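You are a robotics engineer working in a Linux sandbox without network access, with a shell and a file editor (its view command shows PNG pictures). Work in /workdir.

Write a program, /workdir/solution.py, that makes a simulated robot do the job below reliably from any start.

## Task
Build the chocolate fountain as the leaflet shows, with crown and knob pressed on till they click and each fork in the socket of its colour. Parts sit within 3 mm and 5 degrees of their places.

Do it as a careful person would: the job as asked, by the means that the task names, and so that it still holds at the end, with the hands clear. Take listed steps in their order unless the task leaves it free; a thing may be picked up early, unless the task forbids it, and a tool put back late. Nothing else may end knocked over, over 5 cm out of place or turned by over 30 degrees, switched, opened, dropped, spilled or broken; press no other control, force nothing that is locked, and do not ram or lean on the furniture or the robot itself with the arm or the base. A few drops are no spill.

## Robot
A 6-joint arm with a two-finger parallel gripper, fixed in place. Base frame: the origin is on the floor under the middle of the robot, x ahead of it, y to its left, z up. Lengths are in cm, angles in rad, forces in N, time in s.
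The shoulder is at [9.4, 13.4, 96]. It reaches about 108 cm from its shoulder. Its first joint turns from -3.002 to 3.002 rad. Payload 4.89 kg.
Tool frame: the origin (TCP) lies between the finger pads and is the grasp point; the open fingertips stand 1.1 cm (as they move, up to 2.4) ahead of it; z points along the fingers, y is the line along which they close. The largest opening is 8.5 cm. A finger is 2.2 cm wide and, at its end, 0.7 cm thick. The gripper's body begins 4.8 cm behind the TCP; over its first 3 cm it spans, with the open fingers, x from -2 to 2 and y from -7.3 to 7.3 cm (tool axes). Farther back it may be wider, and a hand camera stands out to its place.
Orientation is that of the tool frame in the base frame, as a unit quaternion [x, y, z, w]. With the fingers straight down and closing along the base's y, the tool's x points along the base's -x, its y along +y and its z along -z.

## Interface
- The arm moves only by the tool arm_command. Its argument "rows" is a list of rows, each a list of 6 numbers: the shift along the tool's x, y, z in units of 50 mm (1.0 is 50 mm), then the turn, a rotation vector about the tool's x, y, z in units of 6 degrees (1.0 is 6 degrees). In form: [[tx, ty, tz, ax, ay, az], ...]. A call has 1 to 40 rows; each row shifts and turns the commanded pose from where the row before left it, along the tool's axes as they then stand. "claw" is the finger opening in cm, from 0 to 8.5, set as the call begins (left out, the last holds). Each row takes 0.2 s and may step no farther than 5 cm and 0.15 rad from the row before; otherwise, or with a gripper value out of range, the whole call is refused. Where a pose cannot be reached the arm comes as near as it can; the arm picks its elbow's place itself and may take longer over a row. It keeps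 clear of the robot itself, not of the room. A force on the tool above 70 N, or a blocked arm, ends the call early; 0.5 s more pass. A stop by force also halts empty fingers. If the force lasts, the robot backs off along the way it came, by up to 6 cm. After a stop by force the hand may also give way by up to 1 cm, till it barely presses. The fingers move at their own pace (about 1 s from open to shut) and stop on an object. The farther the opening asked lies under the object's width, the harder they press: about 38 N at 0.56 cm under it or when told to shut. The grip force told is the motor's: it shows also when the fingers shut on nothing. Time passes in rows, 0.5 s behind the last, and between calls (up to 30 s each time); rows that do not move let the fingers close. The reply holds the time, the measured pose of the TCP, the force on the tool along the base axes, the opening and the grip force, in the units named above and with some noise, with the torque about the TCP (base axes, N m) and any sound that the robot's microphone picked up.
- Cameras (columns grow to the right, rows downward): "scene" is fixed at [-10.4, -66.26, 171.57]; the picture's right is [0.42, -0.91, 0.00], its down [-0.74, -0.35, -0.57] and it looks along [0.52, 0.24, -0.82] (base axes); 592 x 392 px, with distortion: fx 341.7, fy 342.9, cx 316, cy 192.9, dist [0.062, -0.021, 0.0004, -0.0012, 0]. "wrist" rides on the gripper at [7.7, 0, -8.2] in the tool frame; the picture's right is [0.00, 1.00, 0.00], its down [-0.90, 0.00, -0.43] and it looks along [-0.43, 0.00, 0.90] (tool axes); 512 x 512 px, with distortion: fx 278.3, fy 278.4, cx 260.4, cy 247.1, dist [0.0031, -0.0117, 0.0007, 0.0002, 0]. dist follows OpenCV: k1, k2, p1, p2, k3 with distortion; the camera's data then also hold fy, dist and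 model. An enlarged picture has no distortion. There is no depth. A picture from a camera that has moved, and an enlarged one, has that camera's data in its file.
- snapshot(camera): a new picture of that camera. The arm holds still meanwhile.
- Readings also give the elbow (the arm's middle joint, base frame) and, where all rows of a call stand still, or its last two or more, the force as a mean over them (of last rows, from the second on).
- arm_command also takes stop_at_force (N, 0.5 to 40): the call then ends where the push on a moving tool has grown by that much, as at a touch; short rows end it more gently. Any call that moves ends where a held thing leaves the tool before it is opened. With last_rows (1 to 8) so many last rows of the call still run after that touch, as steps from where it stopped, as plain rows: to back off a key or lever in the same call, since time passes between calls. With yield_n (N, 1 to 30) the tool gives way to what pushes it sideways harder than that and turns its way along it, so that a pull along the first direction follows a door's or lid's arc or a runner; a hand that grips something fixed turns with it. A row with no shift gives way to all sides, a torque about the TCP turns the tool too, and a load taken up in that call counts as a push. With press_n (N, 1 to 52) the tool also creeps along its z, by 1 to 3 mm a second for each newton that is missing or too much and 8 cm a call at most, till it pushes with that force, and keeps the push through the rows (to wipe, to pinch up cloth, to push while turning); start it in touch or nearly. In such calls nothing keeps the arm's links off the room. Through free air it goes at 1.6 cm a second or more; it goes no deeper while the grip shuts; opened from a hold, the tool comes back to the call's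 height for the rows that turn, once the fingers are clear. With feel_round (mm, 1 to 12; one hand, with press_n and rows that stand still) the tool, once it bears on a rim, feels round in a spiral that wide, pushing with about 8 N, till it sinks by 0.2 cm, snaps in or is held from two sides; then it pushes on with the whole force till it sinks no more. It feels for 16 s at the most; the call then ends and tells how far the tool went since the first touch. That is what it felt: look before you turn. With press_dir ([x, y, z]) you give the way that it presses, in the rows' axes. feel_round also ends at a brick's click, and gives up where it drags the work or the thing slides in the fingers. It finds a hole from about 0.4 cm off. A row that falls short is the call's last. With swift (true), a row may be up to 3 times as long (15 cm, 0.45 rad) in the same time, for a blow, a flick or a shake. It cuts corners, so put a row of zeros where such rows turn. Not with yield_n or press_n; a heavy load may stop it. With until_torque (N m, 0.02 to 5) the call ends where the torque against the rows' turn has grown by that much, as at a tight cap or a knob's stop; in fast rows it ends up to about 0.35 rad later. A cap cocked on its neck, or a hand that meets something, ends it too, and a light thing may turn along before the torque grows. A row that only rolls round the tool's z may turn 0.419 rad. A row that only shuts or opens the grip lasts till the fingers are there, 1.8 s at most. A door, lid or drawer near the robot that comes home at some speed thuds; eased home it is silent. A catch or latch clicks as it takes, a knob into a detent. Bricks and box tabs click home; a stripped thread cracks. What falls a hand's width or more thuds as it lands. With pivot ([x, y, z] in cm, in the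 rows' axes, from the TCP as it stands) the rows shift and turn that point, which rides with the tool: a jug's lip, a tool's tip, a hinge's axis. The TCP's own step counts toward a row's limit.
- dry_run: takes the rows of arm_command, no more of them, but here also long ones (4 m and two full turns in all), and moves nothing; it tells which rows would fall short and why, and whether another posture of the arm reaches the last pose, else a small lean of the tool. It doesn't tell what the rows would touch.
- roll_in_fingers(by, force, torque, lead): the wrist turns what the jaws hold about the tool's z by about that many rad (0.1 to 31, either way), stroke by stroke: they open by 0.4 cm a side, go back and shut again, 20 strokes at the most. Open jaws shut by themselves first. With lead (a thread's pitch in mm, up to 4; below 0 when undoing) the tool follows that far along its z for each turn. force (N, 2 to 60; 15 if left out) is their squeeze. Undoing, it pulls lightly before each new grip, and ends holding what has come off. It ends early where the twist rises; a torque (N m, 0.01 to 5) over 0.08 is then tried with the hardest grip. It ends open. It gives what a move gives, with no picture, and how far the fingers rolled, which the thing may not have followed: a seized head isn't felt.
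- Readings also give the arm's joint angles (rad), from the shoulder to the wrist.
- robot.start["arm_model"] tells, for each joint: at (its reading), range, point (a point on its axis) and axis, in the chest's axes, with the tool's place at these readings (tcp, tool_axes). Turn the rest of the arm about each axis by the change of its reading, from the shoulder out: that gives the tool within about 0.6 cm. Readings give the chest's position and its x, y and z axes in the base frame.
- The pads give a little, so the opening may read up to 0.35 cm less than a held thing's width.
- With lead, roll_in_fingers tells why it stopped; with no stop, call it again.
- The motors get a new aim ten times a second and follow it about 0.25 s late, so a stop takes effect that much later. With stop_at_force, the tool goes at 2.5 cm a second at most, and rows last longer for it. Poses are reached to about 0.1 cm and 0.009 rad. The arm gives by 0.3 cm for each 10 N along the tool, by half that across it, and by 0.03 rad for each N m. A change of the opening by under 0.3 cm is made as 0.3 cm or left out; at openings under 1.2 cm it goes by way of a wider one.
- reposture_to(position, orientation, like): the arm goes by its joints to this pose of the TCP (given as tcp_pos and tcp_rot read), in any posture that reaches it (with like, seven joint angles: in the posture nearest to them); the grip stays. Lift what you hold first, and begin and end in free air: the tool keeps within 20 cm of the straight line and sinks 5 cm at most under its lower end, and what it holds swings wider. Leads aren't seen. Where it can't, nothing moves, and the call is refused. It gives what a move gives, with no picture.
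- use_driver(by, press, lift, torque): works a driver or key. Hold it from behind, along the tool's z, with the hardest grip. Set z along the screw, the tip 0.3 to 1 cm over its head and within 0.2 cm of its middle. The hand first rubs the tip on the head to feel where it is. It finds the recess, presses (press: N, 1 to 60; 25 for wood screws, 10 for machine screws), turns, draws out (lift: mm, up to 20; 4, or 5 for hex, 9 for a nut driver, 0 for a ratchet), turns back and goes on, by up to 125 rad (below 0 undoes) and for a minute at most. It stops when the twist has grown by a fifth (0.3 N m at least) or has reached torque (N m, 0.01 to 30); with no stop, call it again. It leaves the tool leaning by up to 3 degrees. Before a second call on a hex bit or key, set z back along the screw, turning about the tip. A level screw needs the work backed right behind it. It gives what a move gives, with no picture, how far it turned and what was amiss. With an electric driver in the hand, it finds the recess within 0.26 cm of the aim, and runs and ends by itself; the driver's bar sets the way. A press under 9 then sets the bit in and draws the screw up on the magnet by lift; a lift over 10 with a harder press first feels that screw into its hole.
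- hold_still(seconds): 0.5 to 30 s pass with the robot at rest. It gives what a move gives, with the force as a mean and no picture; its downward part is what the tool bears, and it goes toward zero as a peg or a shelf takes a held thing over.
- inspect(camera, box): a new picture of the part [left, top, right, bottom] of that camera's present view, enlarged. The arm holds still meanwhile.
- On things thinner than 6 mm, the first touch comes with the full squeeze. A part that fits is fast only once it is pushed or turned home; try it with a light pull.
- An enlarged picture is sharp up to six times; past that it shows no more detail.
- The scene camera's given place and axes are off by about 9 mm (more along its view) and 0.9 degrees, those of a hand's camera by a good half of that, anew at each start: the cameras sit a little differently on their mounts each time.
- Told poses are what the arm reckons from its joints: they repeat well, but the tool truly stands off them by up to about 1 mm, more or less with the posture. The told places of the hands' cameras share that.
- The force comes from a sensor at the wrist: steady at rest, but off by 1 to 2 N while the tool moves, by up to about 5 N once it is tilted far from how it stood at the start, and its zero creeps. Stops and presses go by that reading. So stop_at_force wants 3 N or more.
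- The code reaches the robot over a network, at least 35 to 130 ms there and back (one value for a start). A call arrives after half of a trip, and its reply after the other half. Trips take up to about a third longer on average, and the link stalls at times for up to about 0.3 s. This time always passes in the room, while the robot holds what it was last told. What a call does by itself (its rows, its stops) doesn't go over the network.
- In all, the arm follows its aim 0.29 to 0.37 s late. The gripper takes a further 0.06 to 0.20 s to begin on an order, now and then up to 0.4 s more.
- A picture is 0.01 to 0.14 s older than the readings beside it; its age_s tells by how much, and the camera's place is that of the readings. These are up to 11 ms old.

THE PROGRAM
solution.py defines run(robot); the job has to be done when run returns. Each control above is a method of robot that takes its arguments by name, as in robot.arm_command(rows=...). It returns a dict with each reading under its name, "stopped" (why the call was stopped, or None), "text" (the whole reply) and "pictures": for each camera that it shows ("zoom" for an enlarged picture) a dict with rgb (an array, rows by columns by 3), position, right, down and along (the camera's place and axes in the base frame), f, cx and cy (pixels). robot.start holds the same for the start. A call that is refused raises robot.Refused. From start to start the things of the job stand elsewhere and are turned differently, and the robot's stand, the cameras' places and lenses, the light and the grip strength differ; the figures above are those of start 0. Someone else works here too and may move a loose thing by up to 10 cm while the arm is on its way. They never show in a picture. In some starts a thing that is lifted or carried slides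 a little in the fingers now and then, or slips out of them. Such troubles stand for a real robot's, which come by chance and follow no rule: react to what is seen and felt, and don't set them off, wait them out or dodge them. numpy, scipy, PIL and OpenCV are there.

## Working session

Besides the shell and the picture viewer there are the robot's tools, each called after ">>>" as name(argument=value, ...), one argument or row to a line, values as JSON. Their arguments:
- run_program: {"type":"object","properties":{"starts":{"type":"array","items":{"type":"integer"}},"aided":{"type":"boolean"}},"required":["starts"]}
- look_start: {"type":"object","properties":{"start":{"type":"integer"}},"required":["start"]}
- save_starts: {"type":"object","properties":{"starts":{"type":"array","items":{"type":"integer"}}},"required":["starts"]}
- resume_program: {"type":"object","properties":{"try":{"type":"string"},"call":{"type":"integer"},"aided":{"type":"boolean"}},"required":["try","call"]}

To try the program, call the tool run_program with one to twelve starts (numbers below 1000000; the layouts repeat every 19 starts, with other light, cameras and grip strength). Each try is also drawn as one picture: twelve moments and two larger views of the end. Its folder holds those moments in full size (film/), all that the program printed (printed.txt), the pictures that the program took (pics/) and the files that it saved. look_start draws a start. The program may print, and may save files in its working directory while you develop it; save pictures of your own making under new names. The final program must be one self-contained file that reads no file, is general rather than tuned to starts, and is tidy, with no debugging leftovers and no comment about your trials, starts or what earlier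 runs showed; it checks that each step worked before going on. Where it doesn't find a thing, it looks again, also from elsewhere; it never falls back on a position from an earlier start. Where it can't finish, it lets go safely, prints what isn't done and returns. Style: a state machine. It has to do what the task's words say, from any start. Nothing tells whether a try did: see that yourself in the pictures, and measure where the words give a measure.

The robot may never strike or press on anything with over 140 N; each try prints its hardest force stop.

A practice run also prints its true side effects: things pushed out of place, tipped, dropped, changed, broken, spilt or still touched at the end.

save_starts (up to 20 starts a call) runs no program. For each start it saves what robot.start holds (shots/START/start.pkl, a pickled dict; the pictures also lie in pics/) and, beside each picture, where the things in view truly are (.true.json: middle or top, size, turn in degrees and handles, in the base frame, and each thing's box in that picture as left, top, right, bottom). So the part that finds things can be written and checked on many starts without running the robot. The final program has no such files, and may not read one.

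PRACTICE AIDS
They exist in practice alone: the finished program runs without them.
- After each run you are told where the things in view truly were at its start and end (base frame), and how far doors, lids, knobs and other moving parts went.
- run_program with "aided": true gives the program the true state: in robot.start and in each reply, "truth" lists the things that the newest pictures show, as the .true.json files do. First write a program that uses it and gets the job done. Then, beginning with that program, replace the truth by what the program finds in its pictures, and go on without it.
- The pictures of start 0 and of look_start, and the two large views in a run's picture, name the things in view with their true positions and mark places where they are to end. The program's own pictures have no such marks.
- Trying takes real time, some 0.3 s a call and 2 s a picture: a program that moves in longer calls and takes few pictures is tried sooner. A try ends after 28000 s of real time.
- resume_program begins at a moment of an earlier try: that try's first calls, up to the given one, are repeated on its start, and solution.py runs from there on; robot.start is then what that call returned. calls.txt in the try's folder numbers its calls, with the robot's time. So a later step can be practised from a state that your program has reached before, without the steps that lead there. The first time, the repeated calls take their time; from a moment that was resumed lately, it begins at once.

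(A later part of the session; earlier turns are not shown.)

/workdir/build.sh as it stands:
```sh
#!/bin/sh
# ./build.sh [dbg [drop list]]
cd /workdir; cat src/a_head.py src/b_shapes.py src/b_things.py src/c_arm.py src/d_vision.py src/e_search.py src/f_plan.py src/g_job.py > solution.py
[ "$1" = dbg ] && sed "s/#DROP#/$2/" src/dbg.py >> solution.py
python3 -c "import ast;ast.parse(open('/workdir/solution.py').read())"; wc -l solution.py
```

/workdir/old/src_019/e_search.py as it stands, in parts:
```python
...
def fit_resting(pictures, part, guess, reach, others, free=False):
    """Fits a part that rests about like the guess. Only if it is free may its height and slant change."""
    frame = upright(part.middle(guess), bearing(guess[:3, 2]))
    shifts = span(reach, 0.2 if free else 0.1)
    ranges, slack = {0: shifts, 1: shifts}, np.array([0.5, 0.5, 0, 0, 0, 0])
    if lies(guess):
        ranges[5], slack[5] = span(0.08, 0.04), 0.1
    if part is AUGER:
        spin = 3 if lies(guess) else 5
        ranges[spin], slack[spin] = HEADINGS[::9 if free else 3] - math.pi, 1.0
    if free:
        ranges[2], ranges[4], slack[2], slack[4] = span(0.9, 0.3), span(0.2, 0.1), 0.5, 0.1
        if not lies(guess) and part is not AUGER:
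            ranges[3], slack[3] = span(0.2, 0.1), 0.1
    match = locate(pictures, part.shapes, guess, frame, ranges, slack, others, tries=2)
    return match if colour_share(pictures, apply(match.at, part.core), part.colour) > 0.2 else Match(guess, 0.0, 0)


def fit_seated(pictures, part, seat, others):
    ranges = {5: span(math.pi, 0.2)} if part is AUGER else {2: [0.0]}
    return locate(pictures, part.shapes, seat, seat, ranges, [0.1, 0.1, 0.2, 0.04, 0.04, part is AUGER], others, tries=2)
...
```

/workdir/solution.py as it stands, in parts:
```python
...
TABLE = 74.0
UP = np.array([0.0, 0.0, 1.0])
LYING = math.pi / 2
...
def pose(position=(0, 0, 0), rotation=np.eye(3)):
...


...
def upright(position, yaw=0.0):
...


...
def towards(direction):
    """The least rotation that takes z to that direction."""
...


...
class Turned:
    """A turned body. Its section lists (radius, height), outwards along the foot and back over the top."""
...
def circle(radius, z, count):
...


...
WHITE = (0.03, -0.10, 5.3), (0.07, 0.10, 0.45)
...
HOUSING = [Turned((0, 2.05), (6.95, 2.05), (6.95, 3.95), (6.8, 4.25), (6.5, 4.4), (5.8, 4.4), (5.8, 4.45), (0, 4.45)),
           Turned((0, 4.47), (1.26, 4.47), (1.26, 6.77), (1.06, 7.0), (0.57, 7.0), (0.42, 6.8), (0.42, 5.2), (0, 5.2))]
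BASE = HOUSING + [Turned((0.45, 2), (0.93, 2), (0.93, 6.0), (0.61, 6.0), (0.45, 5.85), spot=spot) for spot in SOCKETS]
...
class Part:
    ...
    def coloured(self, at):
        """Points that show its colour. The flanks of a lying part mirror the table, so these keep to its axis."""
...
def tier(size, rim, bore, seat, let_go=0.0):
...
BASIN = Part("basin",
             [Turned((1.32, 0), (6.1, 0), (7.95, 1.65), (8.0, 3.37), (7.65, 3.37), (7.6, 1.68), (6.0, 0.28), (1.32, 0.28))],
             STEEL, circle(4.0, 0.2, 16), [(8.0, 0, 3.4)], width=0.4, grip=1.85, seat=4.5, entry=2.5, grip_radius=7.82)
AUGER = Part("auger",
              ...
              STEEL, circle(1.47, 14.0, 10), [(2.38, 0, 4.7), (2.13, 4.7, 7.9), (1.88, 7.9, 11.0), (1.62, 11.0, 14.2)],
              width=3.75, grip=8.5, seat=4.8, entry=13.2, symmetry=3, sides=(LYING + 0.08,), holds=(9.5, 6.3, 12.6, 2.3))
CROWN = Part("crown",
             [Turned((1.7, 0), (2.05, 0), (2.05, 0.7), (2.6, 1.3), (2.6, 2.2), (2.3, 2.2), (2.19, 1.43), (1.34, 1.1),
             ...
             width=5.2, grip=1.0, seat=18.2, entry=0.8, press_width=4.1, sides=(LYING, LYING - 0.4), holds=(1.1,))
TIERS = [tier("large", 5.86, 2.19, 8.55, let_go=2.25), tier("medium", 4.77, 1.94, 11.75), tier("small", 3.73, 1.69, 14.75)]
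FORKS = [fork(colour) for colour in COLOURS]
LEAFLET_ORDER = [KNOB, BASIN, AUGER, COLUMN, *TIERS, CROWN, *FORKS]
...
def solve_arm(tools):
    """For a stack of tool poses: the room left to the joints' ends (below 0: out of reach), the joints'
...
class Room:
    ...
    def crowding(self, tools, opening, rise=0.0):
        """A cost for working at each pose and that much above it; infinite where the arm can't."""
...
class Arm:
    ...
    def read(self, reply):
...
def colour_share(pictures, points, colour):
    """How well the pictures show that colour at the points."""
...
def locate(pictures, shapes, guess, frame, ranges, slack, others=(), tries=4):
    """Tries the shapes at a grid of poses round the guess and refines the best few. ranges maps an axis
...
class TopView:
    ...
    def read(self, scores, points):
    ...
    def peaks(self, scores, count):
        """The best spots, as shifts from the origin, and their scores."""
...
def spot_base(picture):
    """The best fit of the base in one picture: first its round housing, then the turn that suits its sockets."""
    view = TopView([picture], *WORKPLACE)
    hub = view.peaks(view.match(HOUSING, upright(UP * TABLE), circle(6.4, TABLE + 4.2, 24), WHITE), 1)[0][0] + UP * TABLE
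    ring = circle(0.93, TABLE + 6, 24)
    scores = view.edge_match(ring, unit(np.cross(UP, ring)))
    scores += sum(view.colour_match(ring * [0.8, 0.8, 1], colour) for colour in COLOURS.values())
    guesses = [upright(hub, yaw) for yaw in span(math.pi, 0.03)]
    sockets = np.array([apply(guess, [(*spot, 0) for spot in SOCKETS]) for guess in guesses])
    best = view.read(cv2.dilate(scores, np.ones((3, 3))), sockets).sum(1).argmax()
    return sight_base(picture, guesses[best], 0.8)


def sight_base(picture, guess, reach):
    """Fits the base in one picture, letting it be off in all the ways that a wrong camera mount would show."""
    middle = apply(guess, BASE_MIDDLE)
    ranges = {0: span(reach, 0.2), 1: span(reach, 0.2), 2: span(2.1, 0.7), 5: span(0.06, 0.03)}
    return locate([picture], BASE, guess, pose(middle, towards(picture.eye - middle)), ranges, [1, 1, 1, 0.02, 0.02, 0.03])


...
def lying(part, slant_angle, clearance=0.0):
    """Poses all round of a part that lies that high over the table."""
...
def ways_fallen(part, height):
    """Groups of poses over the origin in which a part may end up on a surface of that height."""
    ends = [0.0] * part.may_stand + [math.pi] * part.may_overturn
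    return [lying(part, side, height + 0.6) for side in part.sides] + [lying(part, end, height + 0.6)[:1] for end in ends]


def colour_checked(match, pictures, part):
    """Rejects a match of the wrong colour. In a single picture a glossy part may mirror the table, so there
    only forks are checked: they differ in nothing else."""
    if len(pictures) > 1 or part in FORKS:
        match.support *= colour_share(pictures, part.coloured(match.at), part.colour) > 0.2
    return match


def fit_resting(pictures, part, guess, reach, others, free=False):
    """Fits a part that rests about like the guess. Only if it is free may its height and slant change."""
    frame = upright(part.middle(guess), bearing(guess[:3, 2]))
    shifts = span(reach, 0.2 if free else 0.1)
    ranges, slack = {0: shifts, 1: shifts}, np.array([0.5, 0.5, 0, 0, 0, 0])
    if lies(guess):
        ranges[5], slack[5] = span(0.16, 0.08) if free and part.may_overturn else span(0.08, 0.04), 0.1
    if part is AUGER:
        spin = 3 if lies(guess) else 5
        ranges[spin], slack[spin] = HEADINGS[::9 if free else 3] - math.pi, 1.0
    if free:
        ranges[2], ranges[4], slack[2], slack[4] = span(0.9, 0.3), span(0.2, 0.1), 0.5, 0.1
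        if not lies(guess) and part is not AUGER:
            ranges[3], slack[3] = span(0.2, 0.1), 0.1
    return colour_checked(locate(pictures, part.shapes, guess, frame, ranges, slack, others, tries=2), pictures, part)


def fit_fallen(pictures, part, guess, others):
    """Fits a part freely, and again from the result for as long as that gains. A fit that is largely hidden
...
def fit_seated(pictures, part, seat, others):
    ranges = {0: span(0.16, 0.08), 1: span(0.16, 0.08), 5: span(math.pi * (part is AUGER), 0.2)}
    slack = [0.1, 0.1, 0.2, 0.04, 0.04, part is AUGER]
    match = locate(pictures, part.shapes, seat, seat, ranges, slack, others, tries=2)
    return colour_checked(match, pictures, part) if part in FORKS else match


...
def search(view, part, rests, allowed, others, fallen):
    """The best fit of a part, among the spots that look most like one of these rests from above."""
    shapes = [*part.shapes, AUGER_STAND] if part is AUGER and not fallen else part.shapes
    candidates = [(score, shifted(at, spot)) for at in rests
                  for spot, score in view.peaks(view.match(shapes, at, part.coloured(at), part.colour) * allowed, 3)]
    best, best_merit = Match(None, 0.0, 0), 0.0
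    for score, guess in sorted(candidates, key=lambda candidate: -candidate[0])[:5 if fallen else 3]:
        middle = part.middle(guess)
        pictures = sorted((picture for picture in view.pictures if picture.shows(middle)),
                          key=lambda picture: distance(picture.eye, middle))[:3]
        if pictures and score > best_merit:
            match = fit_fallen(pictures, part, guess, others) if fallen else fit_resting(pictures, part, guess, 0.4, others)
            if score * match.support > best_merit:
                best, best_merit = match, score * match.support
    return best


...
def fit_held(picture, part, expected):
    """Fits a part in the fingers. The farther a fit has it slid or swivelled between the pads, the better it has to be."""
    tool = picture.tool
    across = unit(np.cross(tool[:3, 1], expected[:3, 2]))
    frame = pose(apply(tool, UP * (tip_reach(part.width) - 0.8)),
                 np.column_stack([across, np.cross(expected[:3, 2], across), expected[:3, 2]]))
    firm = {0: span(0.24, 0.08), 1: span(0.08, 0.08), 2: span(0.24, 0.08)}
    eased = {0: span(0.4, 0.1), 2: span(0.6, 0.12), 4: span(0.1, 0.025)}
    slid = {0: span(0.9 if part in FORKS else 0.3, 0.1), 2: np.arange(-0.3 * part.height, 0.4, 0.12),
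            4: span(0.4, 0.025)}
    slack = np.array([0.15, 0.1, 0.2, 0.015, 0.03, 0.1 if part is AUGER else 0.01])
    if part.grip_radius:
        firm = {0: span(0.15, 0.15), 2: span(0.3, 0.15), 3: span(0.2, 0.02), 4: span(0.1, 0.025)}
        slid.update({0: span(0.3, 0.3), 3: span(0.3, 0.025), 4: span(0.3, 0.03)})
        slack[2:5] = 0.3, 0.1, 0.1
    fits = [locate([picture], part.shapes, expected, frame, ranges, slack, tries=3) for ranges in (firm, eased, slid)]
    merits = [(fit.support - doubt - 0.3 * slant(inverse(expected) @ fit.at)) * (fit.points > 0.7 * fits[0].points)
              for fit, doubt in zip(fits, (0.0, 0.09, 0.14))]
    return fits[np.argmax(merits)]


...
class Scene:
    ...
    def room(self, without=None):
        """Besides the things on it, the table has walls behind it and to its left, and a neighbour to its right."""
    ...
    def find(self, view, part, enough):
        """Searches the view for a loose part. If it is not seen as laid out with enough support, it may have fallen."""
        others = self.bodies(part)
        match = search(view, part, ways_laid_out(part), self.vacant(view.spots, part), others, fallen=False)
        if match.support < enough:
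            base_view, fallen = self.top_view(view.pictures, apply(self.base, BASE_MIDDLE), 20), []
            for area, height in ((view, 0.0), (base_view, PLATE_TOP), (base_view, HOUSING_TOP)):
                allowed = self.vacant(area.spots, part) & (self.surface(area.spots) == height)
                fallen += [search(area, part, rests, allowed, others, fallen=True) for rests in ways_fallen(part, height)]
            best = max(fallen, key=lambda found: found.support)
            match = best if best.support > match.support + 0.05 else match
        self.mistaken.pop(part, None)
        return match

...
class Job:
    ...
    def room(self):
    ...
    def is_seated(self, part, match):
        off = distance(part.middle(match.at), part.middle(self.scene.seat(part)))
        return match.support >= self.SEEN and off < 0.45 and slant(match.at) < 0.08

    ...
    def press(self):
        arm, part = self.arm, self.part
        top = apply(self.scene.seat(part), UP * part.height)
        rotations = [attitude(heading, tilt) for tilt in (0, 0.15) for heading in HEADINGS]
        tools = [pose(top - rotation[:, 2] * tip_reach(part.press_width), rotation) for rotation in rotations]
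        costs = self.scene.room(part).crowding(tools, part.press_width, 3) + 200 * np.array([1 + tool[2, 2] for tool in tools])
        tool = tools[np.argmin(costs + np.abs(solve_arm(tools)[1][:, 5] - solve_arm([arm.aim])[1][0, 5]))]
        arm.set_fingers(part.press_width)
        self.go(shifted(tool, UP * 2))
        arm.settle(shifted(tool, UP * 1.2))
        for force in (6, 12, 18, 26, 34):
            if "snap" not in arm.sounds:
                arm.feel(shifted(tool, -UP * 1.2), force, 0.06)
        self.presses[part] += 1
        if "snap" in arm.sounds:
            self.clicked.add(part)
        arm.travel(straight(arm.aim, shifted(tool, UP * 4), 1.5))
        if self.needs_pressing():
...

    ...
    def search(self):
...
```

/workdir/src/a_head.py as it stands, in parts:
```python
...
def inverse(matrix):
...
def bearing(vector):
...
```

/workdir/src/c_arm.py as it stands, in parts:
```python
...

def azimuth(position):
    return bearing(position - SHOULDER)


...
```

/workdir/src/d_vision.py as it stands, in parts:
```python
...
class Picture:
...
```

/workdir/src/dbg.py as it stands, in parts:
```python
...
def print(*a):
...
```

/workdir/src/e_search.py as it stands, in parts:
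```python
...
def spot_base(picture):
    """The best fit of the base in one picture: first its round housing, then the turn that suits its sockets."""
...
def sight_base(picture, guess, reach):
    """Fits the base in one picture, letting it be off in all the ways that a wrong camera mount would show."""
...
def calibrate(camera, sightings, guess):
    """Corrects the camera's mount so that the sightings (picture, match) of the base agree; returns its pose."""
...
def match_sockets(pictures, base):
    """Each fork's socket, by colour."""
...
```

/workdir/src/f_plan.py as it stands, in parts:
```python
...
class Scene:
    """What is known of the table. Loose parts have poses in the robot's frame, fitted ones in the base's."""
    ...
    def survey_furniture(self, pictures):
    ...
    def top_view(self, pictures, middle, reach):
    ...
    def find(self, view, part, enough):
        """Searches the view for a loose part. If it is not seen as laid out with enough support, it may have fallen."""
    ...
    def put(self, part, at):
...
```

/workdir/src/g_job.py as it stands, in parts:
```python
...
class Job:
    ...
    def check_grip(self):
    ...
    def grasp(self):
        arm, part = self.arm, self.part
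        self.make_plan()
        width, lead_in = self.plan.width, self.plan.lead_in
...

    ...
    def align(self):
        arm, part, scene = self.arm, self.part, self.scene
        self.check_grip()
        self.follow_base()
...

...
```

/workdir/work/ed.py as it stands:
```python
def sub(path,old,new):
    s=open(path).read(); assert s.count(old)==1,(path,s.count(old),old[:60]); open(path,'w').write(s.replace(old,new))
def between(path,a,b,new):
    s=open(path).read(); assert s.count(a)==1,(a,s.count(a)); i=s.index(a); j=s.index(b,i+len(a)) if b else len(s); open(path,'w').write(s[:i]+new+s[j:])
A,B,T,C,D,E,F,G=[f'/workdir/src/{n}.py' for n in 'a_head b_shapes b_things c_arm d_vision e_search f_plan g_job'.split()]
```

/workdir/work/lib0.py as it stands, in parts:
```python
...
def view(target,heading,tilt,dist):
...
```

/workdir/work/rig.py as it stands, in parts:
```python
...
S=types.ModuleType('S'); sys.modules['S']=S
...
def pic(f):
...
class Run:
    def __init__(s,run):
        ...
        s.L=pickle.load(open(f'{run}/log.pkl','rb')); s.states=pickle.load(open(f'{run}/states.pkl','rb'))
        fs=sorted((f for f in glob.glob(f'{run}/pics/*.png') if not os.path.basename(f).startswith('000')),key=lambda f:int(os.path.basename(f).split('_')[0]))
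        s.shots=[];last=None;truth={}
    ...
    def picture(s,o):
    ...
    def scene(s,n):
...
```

```bash
cd /workdir && python3 - <<'E'
import sys; sys.path.insert(0,'work')
from ed import *
between(E,'def colour_checked(','def fit_resting(','')
sub(E,'''    return colour_checked(locate(pictures, part.shapes, guess, frame, ranges, slack, others, tries=2), pictures, part)
''','''    match = locate(pictures, part.shapes, guess, frame, ranges, slack, others, tries=2)
    # In a single picture a glossy part may mirror the table, but forks differ in nothing but their colour.
    if len(pictures) > 1 or part in FORKS:
        match.support *= colour_share(pictures, part.coloured(match.at), part.colour) > 0.2
    return match
''')
sub(E,'''    match = locate(pictures, part.shapes, seat, seat, ranges, slack, others, tries=2)
    return colour_checked(match, pictures, part) if part in FORKS else match
''','''    return locate(pictures, part.shapes, seat, seat, ranges, slack, others, tries=2)
''')
sub(G,"match.support >= self.SEEN and off < 0.45","match.support >= self.SEEN and off < 0.5")
# line lengths
sub(T,'''[Turned((1.32, 0), (6.1, 0), (7.95, 1.65), (8.0, 3.37), (7.65, 3.37), (7.6, 1.68), (6.0, 0.28), (1.32, 0.28))],''','''[Turned((1.32, 0), (6.1, 0), (7.95, 1.65), (8.0, 3.37), (7.65, 3.37), (7.6, 1.68), (6.0, 0.28),
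                     (1.32, 0.28))],''')
sub(T,'''width=3.75, grip=8.5, seat=4.8, entry=13.2, symmetry=3, sides=(LYING + 0.08,), holds=(9.5, 6.3, 12.6, 2.3))''','''width=3.75, grip=8.5, seat=4.8, entry=13.2, symmetry=3,
              sides=(LYING + 0.08,), holds=(9.5, 6.3, 12.6, 2.3))''')
sub(T,'''TIERS = [tier("large", 5.86, 2.19, 8.55, let_go=2.25), tier("medium", 4.77, 1.94, 11.75), tier("small", 3.73, 1.69, 14.75)]''','''TIERS = [tier("large", 5.86, 2.19, 8.55, let_go=2.25), tier("medium", 4.77, 1.94, 11.75),
         tier("small", 3.73, 1.69, 14.75)]''')
sub(E,'''    hub = view.peaks(view.match(HOUSING, upright(UP * TABLE), circle(6.4, TABLE + 4.2, 24), WHITE), 1)[0][0] + UP * TABLE
''','''    scores = view.match(HOUSING, upright(UP * TABLE), circle(6.4, TABLE + 4.2, 24), WHITE)
    hub = view.peaks(scores, 1)[0][0] + UP * TABLE
''')
sub(E,'''    return locate([picture], BASE, guess, pose(middle, towards(picture.eye - middle)), ranges, [1, 1, 1, 0.02, 0.02, 0.03])''','''    frame = pose(middle, towards(picture.eye - middle))
    return locate([picture], BASE, guess, frame, ranges, [1, 1, 1, 0.02, 0.02, 0.03])''')
sub(E,'''    return [lying(part, side, height + 0.6) for side in part.sides] + [lying(part, end, height + 0.6)[:1] for end in ends]''','''    on_a_side = [lying(part, side, height + 0.6) for side in part.sides]
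    return on_a_side + [lying(part, end, height + 0.6)[:1] for end in ends]''')
sub(E,'''            match = fit_fallen(pictures, part, guess, others) if fallen else fit_resting(pictures, part, guess, 0.4, others)
''','''            if fallen:
                match = fit_fallen(pictures, part, guess, others)
            else:
                match = fit_resting(pictures, part, guess, 0.4, others)
''')
sub(E,'''"""Fits a part in the fingers. The farther a fit has it slid or swivelled between the pads, the better it has to be."""''','''"""Fits a part in the fingers. The more a fit has it slid or swivelled between the pads, the better it must be."""''')
sub(F,'''                fallen += [search(area, part, rests, allowed, others, fallen=True) for rests in ways_fallen(part, height)]''','''                fallen += [search(area, part, rests, allowed, others, fallen=True)
                           for rests in ways_fallen(part, height)]''')
sub(G,'''        costs = self.scene.room(part).crowding(tools, part.press_width, 3) + 200 * np.array([1 + tool[2, 2] for tool in tools])
        tool = tools[np.argmin(costs + np.abs(solve_arm(tools)[1][:, 5] - solve_arm([arm.aim])[1][0, 5]))]
''','''        leans = np.array([1 + tool[2, 2] for tool in tools])
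        rolls = np.abs(solve_arm(tools)[1][:, 5] - solve_arm([arm.aim])[1][0, 5])
        tool = tools[np.argmin(self.scene.room(part).crowding(tools, part.press_width, 3) + 200 * leans + rolls)]
''')
E
./build.sh; awk 'length>120{print FILENAME":"FNR": "length}' src/[a-g]_*.py
python3 - <<'E'
import ast,collections,re
src=open('/workdir/solution.py').read(); t=ast.parse(src)
words=collections.Counter(re.findall(r'[A-Za-z_]\w*',src))
for n in ast.walk(t):
    if isinstance(n,(ast.FunctionDef,ast.ClassDef)) and words[n.name]<2: print('unused def',n.name)
    if isinstance(n,ast.FunctionDef):
        loads={x.id for x in ast.walk(n) if isinstance(x,ast.Name) and isinstance(x.ctx,ast.Load)}
        for x in ast.walk(n):
            if isinstance(x,ast.Name) and isinstance(x.ctx,ast.Store) and x.id not in loads and x.id!='_': print('unused local',n.name,x.id)
        for a in n.args.args:
            if a.arg not in loads and a.arg!='self': print('unused arg',n.name,a.arg)
for w,c in words.items():
    if c==1 and w.isupper() and len(w)>2: print('once',w)
for n in t.body:
    if isinstance(n,(ast.Import,ast.ImportFrom)):
        for a in n.names:
            if words[a.asname or a.name]<2: print('import',a.name)
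attrs=collections.Counter(x.attr for x in ast.walk(t) if isinstance(x,ast.Attribute) and isinstance(x.ctx,ast.Load))
print({x.attr for x in ast.walk(t) if isinstance(x,ast.Attribute) and isinstance(x.ctx,ast.Store) and not attrs[x.attr]})
E
```

```text
1794 solution.py
unused arg edges eye
unused def survey
unused def choose
unused def approach
unused def carry
unused def align
unused local align scene
unused def press
unused def verify
unused def recover
unused def examine
unused def put_back
unused def park
once TCP
once INTER_LINEAR
once CV_32F
once BORDER_CONSTANT
once MORPH_OPEN
once RETR_EXTERNAL
once CHAIN_APPROX_SIMPLE
set()
```

```bash
cd /workdir && python3 - <<'E'
import sys; sys.path.insert(0,'work')
from ed import *
sub(G,"        arm, part, scene = self.arm, self.part, self.scene\n        self.check_grip()","        arm, part = self.arm, self.part\n        self.check_grip()")
E
./build.sh dbg; cp -r src old/src_026
```

```text
1873 solution.py
```

>>> run_program(
  starts=[100,101,102,103,104,105,106,107,108,109,110,111],
)

```text
start 100: the program ran to its end; ended at 683 s after 379 calls; force stops 0; side effects: none; picture: runs/027_start100/film.png
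truly, at the start (base frame, cm): fountain base middle [47.4, -39.4, 77.5], turned 122.0 degrees; fountain basin middle [70.8, -30.3, 75.7], turned 42.0 degrees; auger middle [28.8, -54.5, 81.0], turned -154.0 degrees; fountain column middle [18.7, -45.1, 81.1], turned 77.0 degrees; large tier middle [36.8, -66.7, 75.2], turned 5.0 degrees; medium tier middle [93.3, -19.0, 75.2], turned -35.0 degrees; small tier middle [68.3, -0.3, 75.2], turned -38.0 degrees; green dipping fork middle [63.1, -10.5, 76.0], turned -135.0 degrees; red dipping fork middle [60.2, -13.3, 76.0], turned -135.0 degrees; blue dipping fork middle [57.3, -16.1, 76.0], turned -135.0 degrees; yellow dipping fork middle [54.4, -19.0, 76.0], turned -135.0 degrees; fountain crown middle [79.5, -6.9, 75.1], turned -180.0 degrees; speed knob middle [102.0, -11.8, 74.9], turned -155.0 degrees; fork rest middle [58.9, -14.9, 74.9], turned -135.0 degrees; auger stand middle [28.8, -54.5, 75.2], turned -154.0 degrees
truly, at the end (base frame, cm): fountain base middle [47.4, -39.4, 77.5], turned 122.0 degrees; fountain basin middle [45.2, -40.8, 80.2], turned 14.0 degrees; auger middle [45.1, -40.9, 85.6], turned 116.0 degrees; fountain column middle [45.2, -40.9, 85.9], turned 123.0 degrees; large tier middle [45.2, -41.0, 83.8], turned 33.0 degrees; medium tier middle [45.2, -40.9, 87.0], turned -72.0 degrees; small tier middle [45.2, -41.0, 90.0], turned -87.0 degrees; green dipping fork middle [50.8, -31.1, 81.7], turned -62.0 degrees; red dipping fork middle [55.2, -44.9, 81.7], turned -162.0 degrees; blue dipping fork middle [45.9, -30.0, 81.7], turned -22.0 degrees; yellow dipping fork middle [56.4, -39.9, 81.7], turned -115.0 degrees; fountain crown middle [45.2, -40.9, 93.3], turned 142.0 degrees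; speed knob middle [54.0, -35.3, 76.9], turned -162.0 degrees
[172] medium tier, grasp: it is not where it was seen
[379] The fountain is built.

start 101: the program ran to its end; ended at 731 s after 383 calls; force stops 0; side effects: none; picture: runs/027_start101/film.png
truly, at the start (base frame, cm): fountain base middle [28.6, -53.4, 77.5], turned -48.0 degrees; fountain basin middle [58.2, -43.1, 75.7], turned -132.0 degrees; auger middle [12.7, -63.0, 81.0], turned -151.0 degrees; fountain column middle [44.9, -63.4, 81.1], turned 140.0 degrees; large tier middle [36.5, -78.9, 75.2], turned -29.0 degrees; medium tier middle [64.3, -15.0, 75.2], turned 57.0 degrees; small tier middle [79.6, -5.9, 75.2], turned 9.0 degrees; green dipping fork middle [49.0, -28.5, 76.0], turned -135.0 degrees; red dipping fork middle [46.2, -31.3, 76.0], turned -135.0 degrees; blue dipping fork middle [43.4, -34.2, 76.0], turned -135.0 degrees; yellow dipping fork middle [40.5, -37.1, 76.0], turned -135.0 degrees; fountain crown middle [66.1, -27.5, 75.1], turned 54.0 degrees; speed knob middle [51.4, -18.2, 74.9], turned 71.0 degrees
truly, at the end (base frame, cm): fountain base middle [28.6, -53.4, 77.5], turned -48.0 degrees; fountain basin middle [30.7, -51.5, 80.2], turned -159.0 degrees; auger middle [30.6, -51.6, 85.6], turned -58.0 degrees; fountain column middle [30.7, -51.6, 85.9], turned 72.0 degrees; large tier middle [30.6, -51.7, 83.8], turned -19.0 degrees; medium tier middle [30.7, -51.7, 87.0], turned 10.0 degrees; small tier middle [30.7, -51.7, 90.0], turned -59.0 degrees; green dipping fork middle [26.7, -62.2, 81.7], turned 158.0 degrees; red dipping fork middle [19.9, -49.3, 81.7], turned -23.0 degrees; blue dipping fork middle [31.7, -62.5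, 81.7], turned 156.0 degrees; yellow dipping fork middle [19.7, -54.4, 81.7], turned 157.0 degrees; fountain crown middle [30.7, -51.6, 93.3], turned 14.0 degrees; speed knob middle [22.8, -58.6, 76.9], turned 11.0 degrees; fork rest middle [44.8, -33.1, 74.9], turned -134.0 degrees
[39] knob, grasp: it is not where it was seen
[383] The fountain is built.

start 102: the program ran to its end; ended at 614 s after 342 calls; force stops 0; side effects: none; picture: runs/027_start102/film.png
truly, at the start (base frame, cm): fountain base middle [38.7, -40.1, 77.5], turned -164.0 degrees; fountain basin middle [73.5, -24.1, 75.7], turned 138.0 degrees; auger middle [17.4, -58.1, 81.0], turned -138.0 degrees; fountain column middle [10.6, -67.6, 81.1], turned 24.0 degrees; large tier middle [28.8, -68.2, 75.2], turned 115.0 degrees; medium tier middle [90.2, -15.0, 75.2], turned 159.0 degrees; small tier middle [62.2, 1.2, 75.2], turned 44.0 degrees; green dipping fork middle [60.8, -14.5, 76.0], turned -140.0 degrees; red dipping fork middle [57.8, -17.1, 76.0], turned -140.0 degrees; blue dipping fork middle [54.8, -19.7, 76.0], turned -140.0 degrees; yellow dipping fork middle [51.6, -22.4, 76.0], turned -140.0 degrees; fountain crown middle [75.6, 4.7, 75.1], turned -35.0 degrees; speed knob middle [93.5, -2.9, 74.9], turned -173.0 degrees; fork rest middle [56.4, -18.6, 74.9], turned -140.0 degrees
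truly, at the end (base frame, cm): fountain base middle [38.7, -40.1, 77.5], turned -164.0 degrees; fountain basin middle [39.5, -42.7, 80.2], turned 94.0 degrees; auger middle [39.5, -42.7, 85.6], turned -169.0 degrees; fountain column middle [39.5, -42.7, 85.9], turned -43.0 degrees; large tier middle [39.6, -42.8, 83.8], turned 131.0 degrees; medium tier middle [39.5, -42.7, 87.0], turned 115.0 degrees; small tier middle [39.6, -42.8, 90.0], turned -10.0 degrees; green dipping fork middle [31.7, -34.4, 81.7], turned -29.0 degrees; red dipping fork middle [46.2, -34.2, 81.7], turned -55.0 degrees; blue dipping fork middle [29.3, -39.0, 81.7], turned 122.0 degrees; yellow dipping fork middle [41.7, -31.7, 81.7], turned -50.0 degrees; fountain crown middle [39.5, -42.7, 93.3], turned -90.0 degrees; speed knob middle [36.6, -32.6, 76.9], turned 173.0 degrees; leaflet middle [60.5, -55.9, 87.3], turned -137.0 degrees
[342] The fountain is built.

start 103: the program ran to its end; ended at 749 s after 427 calls; force stops 0; side effects: none; picture: runs/027_start103/film.png
truly, at the start (base frame, cm): fountain base middle [39.1, -47.6, 77.5], turned -135.0 degrees; fountain basin middle [61.7, -40.6, 75.7], turned 44.0 degrees; auger middle [21.0, -54.5, 81.0], turned -154.0 degrees; fountain column middle [49.0, -58.8, 81.1], turned 128.0 degrees; large tier middle [30.7, -70.8, 75.2], turned -61.0 degrees; medium tier middle [80.9, -29.6, 75.2], turned 153.0 degrees; small tier middle [80.5, -12.1, 75.2], turned 153.0 degrees; green dipping fork middle [53.3, -17.4, 76.0], turned -135.0 degrees; red dipping fork middle [50.5, -20.2, 76.0], turned -135.0 degrees; blue dipping fork middle [47.7, -23.1, 76.0], turned -135.0 degrees; yellow dipping fork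 middle [44.8, -26.0, 76.0], turned -135.0 degrees; fountain crown middle [64.9, 0.4, 75.1], turned 41.0 degrees; speed knob middle [30.3, -31.5, 74.9], turned 37.0 degrees; fork rest middle [49.2, -21.8, 74.9], turned -135.0 degrees
truly, at the end (base frame, cm): fountain base middle [39.1, -47.6, 77.5], turned -135.0 degrees; fountain basin middle [41.1, -49.4, 80.2], turned 19.0 degrees; auger middle [41.1, -49.5, 85.6], turned -144.0 degrees; fountain column middle [41.0, -49.5, 85.9], turned 106.0 degrees; large tier middle [41.0, -49.4, 83.8], turned -45.0 degrees; medium tier middle [41.0, -49.4, 87.0], turned 117.0 degrees; small tier middle [41.1, -49.5, 90.0], turned 109.0 degrees; green dipping fork middle [30.1, -46.1, 81.7], turned 82.0 degrees; red dipping fork middle [42.8, -38.7, 81.7], turned -71.0 degrees; blue dipping fork middle [30.2, -51.4, 81.7], turned 151.0 degrees; yellow dipping fork middle [37.6, -38.7, 81.7], turned -60.0 degrees; fountain crown middle [41.0, -49.5, 93.3], turned -13.0 degrees; speed knob middle [33.6, -42.1, 76.9], turned 11.0 degrees; fork rest middle [49.1, -21.9, 74.9], turned -135.0 degrees
[158] large tier, grasp: it is not where it was seen
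[341] yellow fork, grasp: it is moving
[427] The fountain is built.

start 104: the program did not end by itself; ended at 47 s after 31 calls; force stops 0; side effects: none; picture: runs/027_start104/film.png
truly, at the start (base frame, cm): fountain base middle [43.4, -51.1, 77.5], turned -138.0 degrees; fountain basin middle [70.0, -35.8, 75.7], turned -140.0 degrees; auger middle [25.8, -64.7, 81.0], turned -133.0 degrees; fountain column middle [17.4, -75.7, 81.1], turned -134.0 degrees; large tier middle [38.1, -75.3, 75.2], turned -138.0 degrees; medium tier middle [92.1, -30.3, 75.2], turned -56.0 degrees; small tier middle [84.3, -19.0, 75.2], turned 15.0 degrees; green dipping fork middle [57.6, -18.4, 76.0], turned -108.0 degrees; red dipping fork middle [56.4, -22.2, 76.0], turned -108.0 degrees; blue dipping fork middle [55.2, -26.0, 76.0], turned -108.0 degrees; yellow dipping fork middle [53.9, -29.9, 76.0], turned -108.0 degrees; fountain crown middle [76.0, -3.5, 75.1], turned -179.0 degrees; speed knob middle [73.1, -12.7, 74.9], turned -168.0 degrees; auger stand middle [25.8, -64.7, 75.2], turned -133.0 degrees
truly, at the end (base frame, cm): fountain base middle [43.4, -51.1, 77.5], turned -138.0 degrees; fountain basin middle [70.0, -35.8, 75.7], turned -140.0 degrees; auger middle [25.8, -64.7, 81.0], turned -133.0 degrees; fountain column middle [17.4, -75.7, 81.1], turned -134.0 degrees; large tier middle [38.1, -75.3, 75.2], turned -138.0 degrees; medium tier middle [92.1, -30.3, 75.2], turned -56.0 degrees; small tier middle [84.3, -19.0, 75.2], turned 15.0 degrees; green dipping fork middle [57.6, -18.4, 76.0], turned -108.0 degrees; red dipping fork middle [56.4, -22.2, 76.0], turned -108.0 degrees; blue dipping fork middle [55.2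, -26.0, 76.0], turned -108.0 degrees; yellow dipping fork middle [53.9, -29.9, 76.0], turned -108.0 degrees; fountain crown middle [76.0, -3.5, 75.1], turned -179.0 degrees; speed knob middle [73.1, -12.7, 74.9], turned -168.0 degrees; fork rest middle [56.0, -24.2, 74.9], turned -108.0 degrees; leaflet middle [76.0, -62.7, 87.3], turned -137.0 degrees; auger stand middle [25.8, -64.7, 75.2], turned -133.0 degrees

start 105: the program ran to its end; ended at 665 s after 364 calls; force stops 0; side effects: none; picture: runs/027_start105/film.png
truly, at the start (base frame, cm): fountain base middle [56.4, -48.2, 77.5], turned -129.0 degrees; fountain basin middle [79.5, -35.2, 75.7], turned -137.0 degrees; auger middle [30.1, -47.8, 81.0], turned -138.0 degrees; fountain column middle [44.7, -30.7, 81.1], turned 13.0 degrees; large tier middle [45.5, -68.6, 75.2], turned 145.0 degrees; medium tier middle [91.3, -20.5, 75.2], turned -59.0 degrees; small tier middle [107.7, -15.8, 75.2], turned 64.0 degrees; green dipping fork middle [69.9, -19.6, 76.0], turned -165.0 degrees; red dipping fork middle [66.0, -20.7, 76.0], turned -165.0 degrees; blue dipping fork middle [62.2, -21.7, 76.0], turned -165.0 degrees; yellow dipping fork middle [58.2, -22.7, 76.0], turned -165.0 degrees; fountain crown middle [86.2, 1.0, 75.1], turned -118.0 degrees; speed knob middle [79.8, -13.5, 74.9], turned 40.0 degrees; fork rest middle [64.1, -21.4, 74.9], turned -165.0 degrees; auger stand middle [30.1, -47.8, 75.2], turned -138.0 degrees
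truly, at the end (base frame, cm): fountain base middle [56.4, -48.2, 77.5], turned -129.0 degrees; fountain basin middle [58.5, -49.9, 80.2], turned -157.0 degrees; auger middle [58.5, -49.9, 85.6], turned -127.0 degrees; fountain column middle [58.5, -49.9, 85.9], turned -11.0 degrees; large tier middle [58.5, -50.0, 83.8], turned 164.0 degrees; medium tier middle [58.5, -50.0, 87.0], turned -88.0 degrees; small tier middle [58.5, -50.0, 90.0], turned 25.0 degrees; green dipping fork middle [47.5, -47.6, 81.7], turned 46.0 degrees; red dipping fork middle [59.1, -39.0, 81.7], turned -23.0 degrees; blue dipping fork middle [48.0, -52.7, 81.7], turned 136.0 degrees; yellow dipping fork middle [54.1, -39.6, 81.7], turned 46.0 degrees; fountain crown middle [58.5, -49.9, 93.3], turned -158.0 degrees; speed knob middle [50.3, -43.3, 76.9], turned -30.0 degrees; auger stand middle [30.1, -47.8, 75.2], turned -138.0 degrees
[364] The fountain is built.

start 106: the program ran to its end; ended at 639 s after 349 calls; force stops 0; side effects: none; picture: runs/027_start106/film.png
truly, at the start (base frame, cm): fountain base middle [46.9, -65.1, 77.5], turned -23.0 degrees; fountain basin middle [66.1, -49.4, 75.7], turned -131.0 degrees; auger middle [21.5, -59.2, 81.0], turned -121.0 degrees; fountain column middle [30.7, -53.1, 81.1], turned -144.0 degrees; large tier middle [33.7, -86.0, 75.2], turned 135.0 degrees; medium tier middle [79.6, -40.8, 75.2], turned -131.0 degrees; small tier middle [94.5, -38.6, 75.2], turned -64.0 degrees; green dipping fork middle [48.3, -31.7, 76.0], turned -133.0 degrees; red dipping fork middle [45.6, -34.6, 76.0], turned -133.0 degrees; blue dipping fork middle [42.9, -37.6, 76.0], turned -133.0 degrees; yellow dipping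 fork middle [40.0, -40.6, 76.0], turned -133.0 degrees; fountain crown middle [87.0, -25.6, 75.1], turned 143.0 degrees; speed knob middle [73.4, -16.9, 74.9], turned 103.0 degrees; auger stand middle [21.5, -59.2, 75.2], turned -121.0 degrees; fork rest middle [44.3, -36.3, 74.9], turned -133.0 degrees
truly, at the end (base frame, cm): fountain base middle [46.9, -65.1, 77.5], turned -23.0 degrees; fountain basin middle [48.0, -62.6, 80.2], turned -153.0 degrees; auger middle [47.9, -62.6, 85.6], turned -18.0 degrees; fountain column middle [47.9, -62.7, 85.9], turned -143.0 degrees; large tier middle [47.9, -62.7, 83.8], turned 151.0 degrees; medium tier middle [48.0, -62.7, 87.0], turned -154.0 degrees; small tier middle [48.0, -62.7, 90.0], turned -95.0 degrees; green dipping fork middle [48.8, -73.8, 81.7], turned 122.0 degrees; red dipping fork middle [37.3, -65.1, 81.7], turned 93.0 degrees; blue dipping fork middle [53.5, -72.0, 81.7], turned 123.0 degrees; yellow dipping fork middle [39.3, -69.8, 81.7], turned 122.0 degrees; fountain crown middle [47.9, -62.7, 93.3], turned 110.0 degrees; speed knob middle [43.8, -72.3, 76.9], turned 70.0 degrees; fork rest middle [44.2, -36.4, 74.9], turned -133.0 degrees
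[349] The fountain is built.

start 107: the program ran to its end; ended at 694 s after 383 calls; force stops 0; side effects: none; picture: runs/027_start107/film.png
truly, at the start (base frame, cm): fountain base middle [48.5, -43.5, 77.5], turned 134.0 degrees; fountain basin middle [69.5, -54.6, 75.7], turned -127.0 degrees; auger middle [55.2, -59.7, 81.0], turned -126.0 degrees; fountain column middle [28.9, -67.0, 81.1], turned -39.0 degrees; large tier middle [37.0, -76.2, 75.2], turned 59.0 degrees; medium tier middle [89.7, -38.9, 75.2], turned 94.0 degrees; small tier middle [92.5, -17.1, 75.2], turned -146.0 degrees; green dipping fork middle [77.2, -19.0, 76.0], turned -144.0 degrees; red dipping fork middle [73.9, -21.4, 76.0], turned -144.0 degrees; blue dipping fork middle [70.7, -23.7, 76.0], turned -144.0 degrees; yellow dipping fork middle [67.3, -26.1, 76.0], turned -144.0 degrees; fountain crown middle [100.7, -8.8, 75.1], turned 67.0 degrees; speed knob middle [78.2, -30.7, 74.9], turned 153.0 degrees; fork rest middle [72.4, -22.7, 74.9], turned -144.0 degrees
truly, at the end (base frame, cm): fountain base middle [48.5, -43.5, 77.5], turned 134.0 degrees; fountain basin middle [46.6, -45.3, 80.2], turned -135.0 degrees; auger middle [46.6, -45.4, 85.6], turned 126.0 degrees; fountain column middle [46.6, -45.4, 85.9], turned 14.0 degrees; large tier middle [46.6, -45.5, 83.8], turned 74.0 degrees; medium tier middle [46.6, -45.5, 87.0], turned 57.0 degrees; small tier middle [46.6, -45.4, 90.0], turned 172.0 degrees; green dipping fork middle [50.1, -34.6, 81.7], turned -49.0 degrees; red dipping fork middle [57.3, -47.1, 81.7], turned -79.0 degrees; blue dipping fork middle [44.9, -34.6, 81.7], turned -8.0 degrees; yellow dipping fork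 middle [57.3, -42.0, 81.7], turned -103.0 degrees; fountain crown middle [46.6, -45.4, 93.3], turned 16.0 degrees; speed knob middle [54.1, -38.0, 76.9], turned 97.0 degrees
[148] large tier, carry: it slipped out of the fingers
[383] The fountain is built.

start 108: the program ran to its end; ended at 625 s after 342 calls; force stops 0; side effects: none; picture: runs/027_start108/film.png
truly, at the start (base frame, cm): fountain base middle [35.8, -52.5, 77.5], turned 53.0 degrees; fountain basin middle [62.0, -44.8, 75.7], turned -54.0 degrees; auger middle [16.6, -58.3, 81.0], turned -113.0 degrees; fountain column middle [20.7, -74.1, 81.1], turned 85.0 degrees; large tier middle [40.0, -80.7, 75.2], turned -40.0 degrees; medium tier middle [83.1, -31.1, 75.2], turned -19.0 degrees; small tier middle [90.5, -18.4, 75.2], turned -27.0 degrees; green dipping fork middle [60.0, -21.8, 76.0], turned -162.0 degrees; red dipping fork middle [56.2, -23.0, 76.0], turned -162.0 degrees; blue dipping fork middle [52.4, -24.2, 76.0], turned -162.0 degrees; yellow dipping fork middle [48.5, -25.5, 76.0], turned -162.0 degrees; fountain crown middle [75.3, -11.5, 75.1], turned -143.0 degrees; speed knob middle [72.2, -17.3, 74.9], turned 55.0 degrees; fork rest middle [54.3, -23.8, 74.9], turned -162.0 degrees
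truly, at the end (base frame, cm): fountain base middle [35.8, -52.5, 77.5], turned 53.0 degrees; fountain basin middle [33.7, -50.8, 80.2], turned -60.0 degrees; auger middle [33.6, -50.9, 85.6], turned 56.0 degrees; fountain column middle [33.7, -50.9, 85.9], turned 53.0 degrees; large tier middle [33.7, -50.8, 83.8], turned -38.0 degrees; medium tier middle [33.7, -50.9, 87.0], turned -66.0 degrees; small tier middle [33.7, -50.9, 90.0], turned -84.0 degrees; green dipping fork middle [44.8, -52.7, 81.7], turned -112.0 degrees; red dipping fork middle [33.5, -61.7, 81.7], turned 161.0 degrees; blue dipping fork middle [44.1, -47.6, 81.7], turned -82.0 degrees; yellow dipping fork middle [38.5, -61.0, 81.7], turned -113.0 degrees; fountain crown middle [33.7, -50.9, 93.3], turned 161.0 degrees; speed knob middle [42.0, -57.2, 76.9], turned -82.0 degrees; fork rest middle [54.3, -23.8, 74.9], turned -162.0 degrees
[342] The fountain is built.

start 109: the program ran to its end; ended at 701 s after 409 calls; force stops 0; side effects: none; picture: runs/027_start109/film.png
truly, at the start (base frame, cm): fountain base middle [41.3, -39.4, 77.5], turned -127.0 degrees; fountain basin middle [69.3, -32.1, 75.7], turned -146.0 degrees; auger middle [18.5, -44.1, 81.0], turned -167.0 degrees; fountain column middle [13.8, -55.7, 81.1], turned 73.0 degrees; large tier middle [33.6, -64.7, 75.2], turned 60.0 degrees; medium tier middle [77.6, -15.7, 75.2], turned 47.0 degrees; small tier middle [70.7, 3.8, 75.2], turned -153.0 degrees; green dipping fork middle [61.0, -17.6, 76.0], turned -156.0 degrees; red dipping fork middle [57.3, -19.3, 76.0], turned -156.0 degrees; blue dipping fork middle [53.7, -20.9, 76.0], turned -156.0 degrees; yellow dipping fork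 middle [49.9, -22.7, 76.0], turned -156.0 degrees; fountain crown middle [68.1, -6.7, 75.1], turned -128.0 degrees; speed knob middle [92.5, -18.7, 74.9], turned -76.0 degrees; auger stand middle [18.5, -44.1, 75.2], turned -167.0 degrees
truly, at the end (base frame, cm): fountain base middle [41.3, -39.4, 77.5], turned -127.0 degrees; fountain basin middle [43.5, -41.0, 80.2], turned -172.0 degrees; auger middle [43.4, -41.0, 85.6], turned -122.0 degrees; fountain column middle [43.4, -41.0, 85.9], turned 114.0 degrees; large tier middle [43.4, -41.0, 83.8], turned 84.0 degrees; medium tier middle [43.4, -41.0, 87.0], turned 6.0 degrees; small tier middle [43.4, -41.0, 90.0], turned 160.0 degrees; green dipping fork middle [32.3, -39.1, 81.7], turned -9.0 degrees; red dipping fork middle [43.6, -30.1, 81.7], turned -20.0 degrees; blue dipping fork middle [33.0, -44.2, 81.7], turned 150.0 degrees; yellow dipping fork middle [38.6, -30.9, 81.7], turned -22.0 degrees; fountain crown middle [43.4, -41.0, 93.3], turned -168.0 degrees; speed knob middle [35.1, -34.7, 76.9], turned -139.0 degrees
[190] medium tier, carry: it slipped out of the fingers
[409] The fountain is built.

start 110: the program did not end by itself; ended at 41 s after 31 calls; force stops 0; side effects: none; picture: runs/027_start110/film.png
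truly, at the start (base frame, cm): fountain base middle [47.5, -44.9, 77.5], turned -2.0 degrees; fountain basin middle [73.2, -32.4, 75.7], turned -134.0 degrees; auger middle [29.0, -62.9, 81.0], turned -136.0 degrees; fountain column middle [18.2, -58.0, 81.1], turned 127.0 degrees; large tier middle [36.9, -74.6, 75.2], turned 147.0 degrees; medium tier middle [88.6, -23.8, 75.2], turned 146.0 degrees; small tier middle [98.7, -32.3, 75.2], turned 21.0 degrees; green dipping fork middle [63.5, -15.3, 76.0], turned -119.0 degrees; red dipping fork middle [61.5, -18.8, 76.0], turned -119.0 degrees; blue dipping fork middle [59.6, -22.2, 76.0], turned -119.0 degrees; yellow dipping fork middle [57.6, -25.8, 76.0], turned -119.0 degrees; fountain crown middle [71.5, -10.6, 75.1], turned -148.0 degrees; speed knob middle [91.9, -12.7, 74.9], turned 86.0 degrees; fork rest middle [60.7, -20.7, 74.9], turned -119.0 degrees
truly, at the end (base frame, cm): fountain base middle [47.5, -44.9, 77.5], turned -2.0 degrees; fountain basin middle [73.2, -32.4, 75.7], turned -134.0 degrees; auger middle [29.0, -62.9, 81.0], turned -136.0 degrees; fountain column middle [18.2, -58.0, 81.1], turned 127.0 degrees; large tier middle [36.9, -74.6, 75.2], turned 147.0 degrees; medium tier middle [88.6, -23.8, 75.2], turned 146.0 degrees; small tier middle [98.7, -32.3, 75.2], turned 21.0 degrees; green dipping fork middle [63.5, -15.3, 76.0], turned -119.0 degrees; red dipping fork middle [61.5, -18.8, 76.0], turned -119.0 degrees; blue dipping fork middle [59.6, -22.2, 76.0], turned -119.0 degrees; yellow dipping fork middle [57.6, -25.8, 76.0], turned -119.0 degrees; fountain crown middle [71.5, -10.6, 75.1], turned -148.0 degrees; speed knob middle [91.9, -12.7, 74.9], turned 86.0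 degrees; fork rest middle [60.7, -20.7, 74.9], turned -119.0 degrees; leaflet middle [76.5, -60.0, 87.3], turned -132.0 degrees; auger stand middle [29.0, -62.9, 75.2], turned -136.0 degrees

start 111: the program ran to its end; ended at 673 s after 360 calls; force stops 0; side effects: none; picture: runs/027_start111/film.png
truly, at the start (base frame, cm): fountain base middle [55.0, -59.2, 77.5], turned 34.0 degrees; fountain basin middle [74.0, -39.0, 75.7], turned -136.0 degrees; auger middle [33.5, -51.8, 81.0], turned -97.0 degrees; fountain column middle [19.3, -64.9, 81.1], turned 80.0 degrees; large tier middle [48.4, -84.4, 75.2], turned -22.0 degrees; medium tier middle [100.7, -39.7, 75.2], turned 169.0 degrees; small tier middle [73.0, -13.1, 75.2], turned 151.0 degrees; green dipping fork middle [63.8, -19.3, 76.0], turned -128.0 degrees; red dipping fork middle [61.3, -22.4, 76.0], turned -128.0 degrees; blue dipping fork middle [58.8, -25.6, 76.0], turned -128.0 degrees; yellow dipping fork middle [56.3, -28.8, 76.0], turned -128.0 degrees; fountain crown middle [88.6, -14.3, 75.1], turned -43.0 degrees; speed knob middle [41.9, -34.8, 74.9], turned -173.0 degrees; fork rest middle [60.2, -24.2, 74.9], turned -128.0 degrees
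truly, at the end (base frame, cm): fountain base middle [55.0, -59.2, 77.5], turned 34.0 degrees; fountain basin middle [53.5, -56.9, 80.2], turned -163.0 degrees; auger middle [53.5, -56.9, 85.6], turned 34.0 degrees; fountain column middle [53.5, -57.0, 85.9], turned 152.0 degrees; large tier middle [53.5, -57.0, 83.8], turned -7.0 degrees; medium tier middle [53.6, -57.0, 87.0], turned 132.0 degrees; small tier middle [53.6, -57.0, 90.0], turned 115.0 degrees; green dipping fork middle [63.3, -62.4, 81.7], turned 140.0 degrees; red dipping fork middle [49.7, -67.1, 81.7], turned 139.0 degrees; blue dipping fork middle [64.4, -57.3, 81.7], turned -51.0 degrees; yellow dipping fork middle [54.7, -68.1, 81.7], turned 116.0 degrees; fountain crown middle [53.5, -57.0, 93.3], turned -83.0 degrees; speed knob middle [59.3, -65.7, 76.9], turned 140.0 degrees; auger stand middle [33.5, -51.8, 75.2], turned -97.0 degrees
[360] The fountain is built.
```

```bash
cd /workdir && for s in 104 110; do echo == $s; tail -n 8 runs/027_start$s/log.txt | cut -c1-200; ls runs/027_start$s; tail -n 5 runs/027_start$s/printed.txt; tail -n 2 runs/027_start$s/calls.txt | cut -c1-200; done; free -m; nproc; df -h /workdir /tmp | cat; cat /sys/fs/cgroup/memory.max /sys/fs/cgroup/memory.events 2>/dev/null
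```

```text
== 104
[31 46s] MAP  cpu 9
[31 46s]    search basin 0.94 707 [69.96, -35.86, 75.7] 0.0 
[31 46s]    search large tier 0.87 781 [38.1, -75.37, 75.25] 0.0 
[31 46s]    search medium tier 0.84 669 [92.14, -30.44, 75.25] 0.0 
[31 46s]    search small tier 0.86 686 [84.41, -18.98, 75.25] 0.0 
[31 46s]    search auger 0.7 814 [25.63, -64.81, 81.0] 0.0 
[31 46s]    search column 0.77 781 [17.23, -75.75, 81.1] 0.0 
[31 46s]    search crown 0.93 444 [76.0, -3.6, 75.1] 0.0 
calls.txt
film
film.png
log.txt
pics
printed.txt
solution.py
30 46.5 s arm_command
31 46.5 s inspect
== 110
[31 41s] MAP  cpu 9
[31 41s]    search basin 0.93 744 [73.19, -32.36, 75.7] 0.0 
[31 41s]    search large tier 0.83 780 [36.94, -74.56, 75.25] 0.0 
[31 41s]    search medium tier 0.8 753 [88.55, -23.79, 75.25] 0.0 
[31 41s]    search small tier 0.86 517 [98.68, -32.27, 75.25] 0.0 
[31 41s]    search auger 0.55 814 [28.9, -62.9, 81.0] 0.0 
[31 41s]    search column 0.77 749 [18.11, -58.08, 81.1] 0.0 
[31 41s]    search crown 0.87 595 [71.38, -10.54, 75.1] 0.0 
calls.txt
film
film.png
log.txt
pics
printed.txt
solution.py
30 41.3 s arm_command
31 41.3 s inspect
               total        used        free      shared  buff/cache   available
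Mem:            3984         361        3305          13         552        3622
Swap:              0           0           0
2
Filesystem      Size  Used Avail Use% Mounted on
/dev/vda        252G  5.2G   76G   7% /
/dev/vda        252G  5.2G   76G   7% /
```

```bash
cd /workdir && dmesg 2>/dev/null | tail -5; ls runs/027_start110/pics | head -30; cat > work/t1.py <<'E'
import sys; sys.path.insert(0,'work')
from rig import *
import faulthandler,resource,time; faulthandler.enable()
run='runs/027_start'+sys.argv[1]
fs=sorted(f for f in glob.glob(run+'/pics/*.png'))
def frame(d): return S.pose(d['position'],np.column_stack([d[a] for a in('right','down','along')]))
mount=S.pose((7.7,0,-8.2),np.column_stack([[0,1,0],[-.9,0,-.436],[-.436,0,.9]]))
cam=types.SimpleNamespace(mount=mount)
ps=[S.Picture(cam,d,frame(d)@S.inverse(mount),8.5) for d in (pic(f) for f in fs if not os.path.basename(f).startswith('000'))]
sc=S.Scene(); wide=ps[:6]
sight=[(p,S.spot_base(p)) for p in wide]; sight=[(p,m) for p,m in sight if m.support>.62 and m.points>500]
best=sight[0][1].at; sc.base=S.upright((*best[:2,3],74),S.bearing(best[:3,0]))
close=[(p,S.sight_base(p,sc.base,2.4)) for p in ps[6:]]
sc.base=S.calibrate(cam,sight+close,sc.base); sc.sockets=S.match_sockets(ps[6:],sc.base); sc.survey_furniture(wide)
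view=sc.top_view(wide,*S.WORKPLACE)
for part in S.SEARCH_ORDER:
    t=time.time(); m=sc.find(view,part,.48); sc.put(part,m.at); print(part.name,round(m.support,2),round(time.time()-t,1),resource.getrusage(0).ru_maxrss//1024,flush=True)
E
python3 work/t1.py 110; python3 work/t1.py 104 | tail -5
```

```text
000_scene.json
000_scene.png
000_wrist.json
000_wrist.png
004_wrist.json
004_wrist.png
008_wrist.json
008_wrist.png
011_wrist.json
011_wrist.png
015_wrist.json
015_wrist.png
018_wrist.json
018_wrist.png
022_wrist.json
022_wrist.png
027_zoom.json
027_zoom.png
030_zoom.json
030_zoom.png
034_zoom.json
034_zoom.png
037_zoom.json
037_zoom.png
basin 0.93 0.8 297
large tier 0.84 0.3 297
medium tier 0.82 0.2 297
small tier 0.9 0.2 297
auger 0.53 4.5 409
column 0.75 0.5 414
crown 0.86 0.5 426
blue fork 0.86 1.6 426
green fork 0.81 1.6 426
yellow fork 0.9 1.7 426
red fork 0.84 1.7 426
knob 0.93 0.3 426
blue fork 0.75 1.6 437
green fork 0.64 1.7 437
yellow fork 0.79 1.7 437
red fork 0.81 1.6 437
knob 0.99 0.3 437
```

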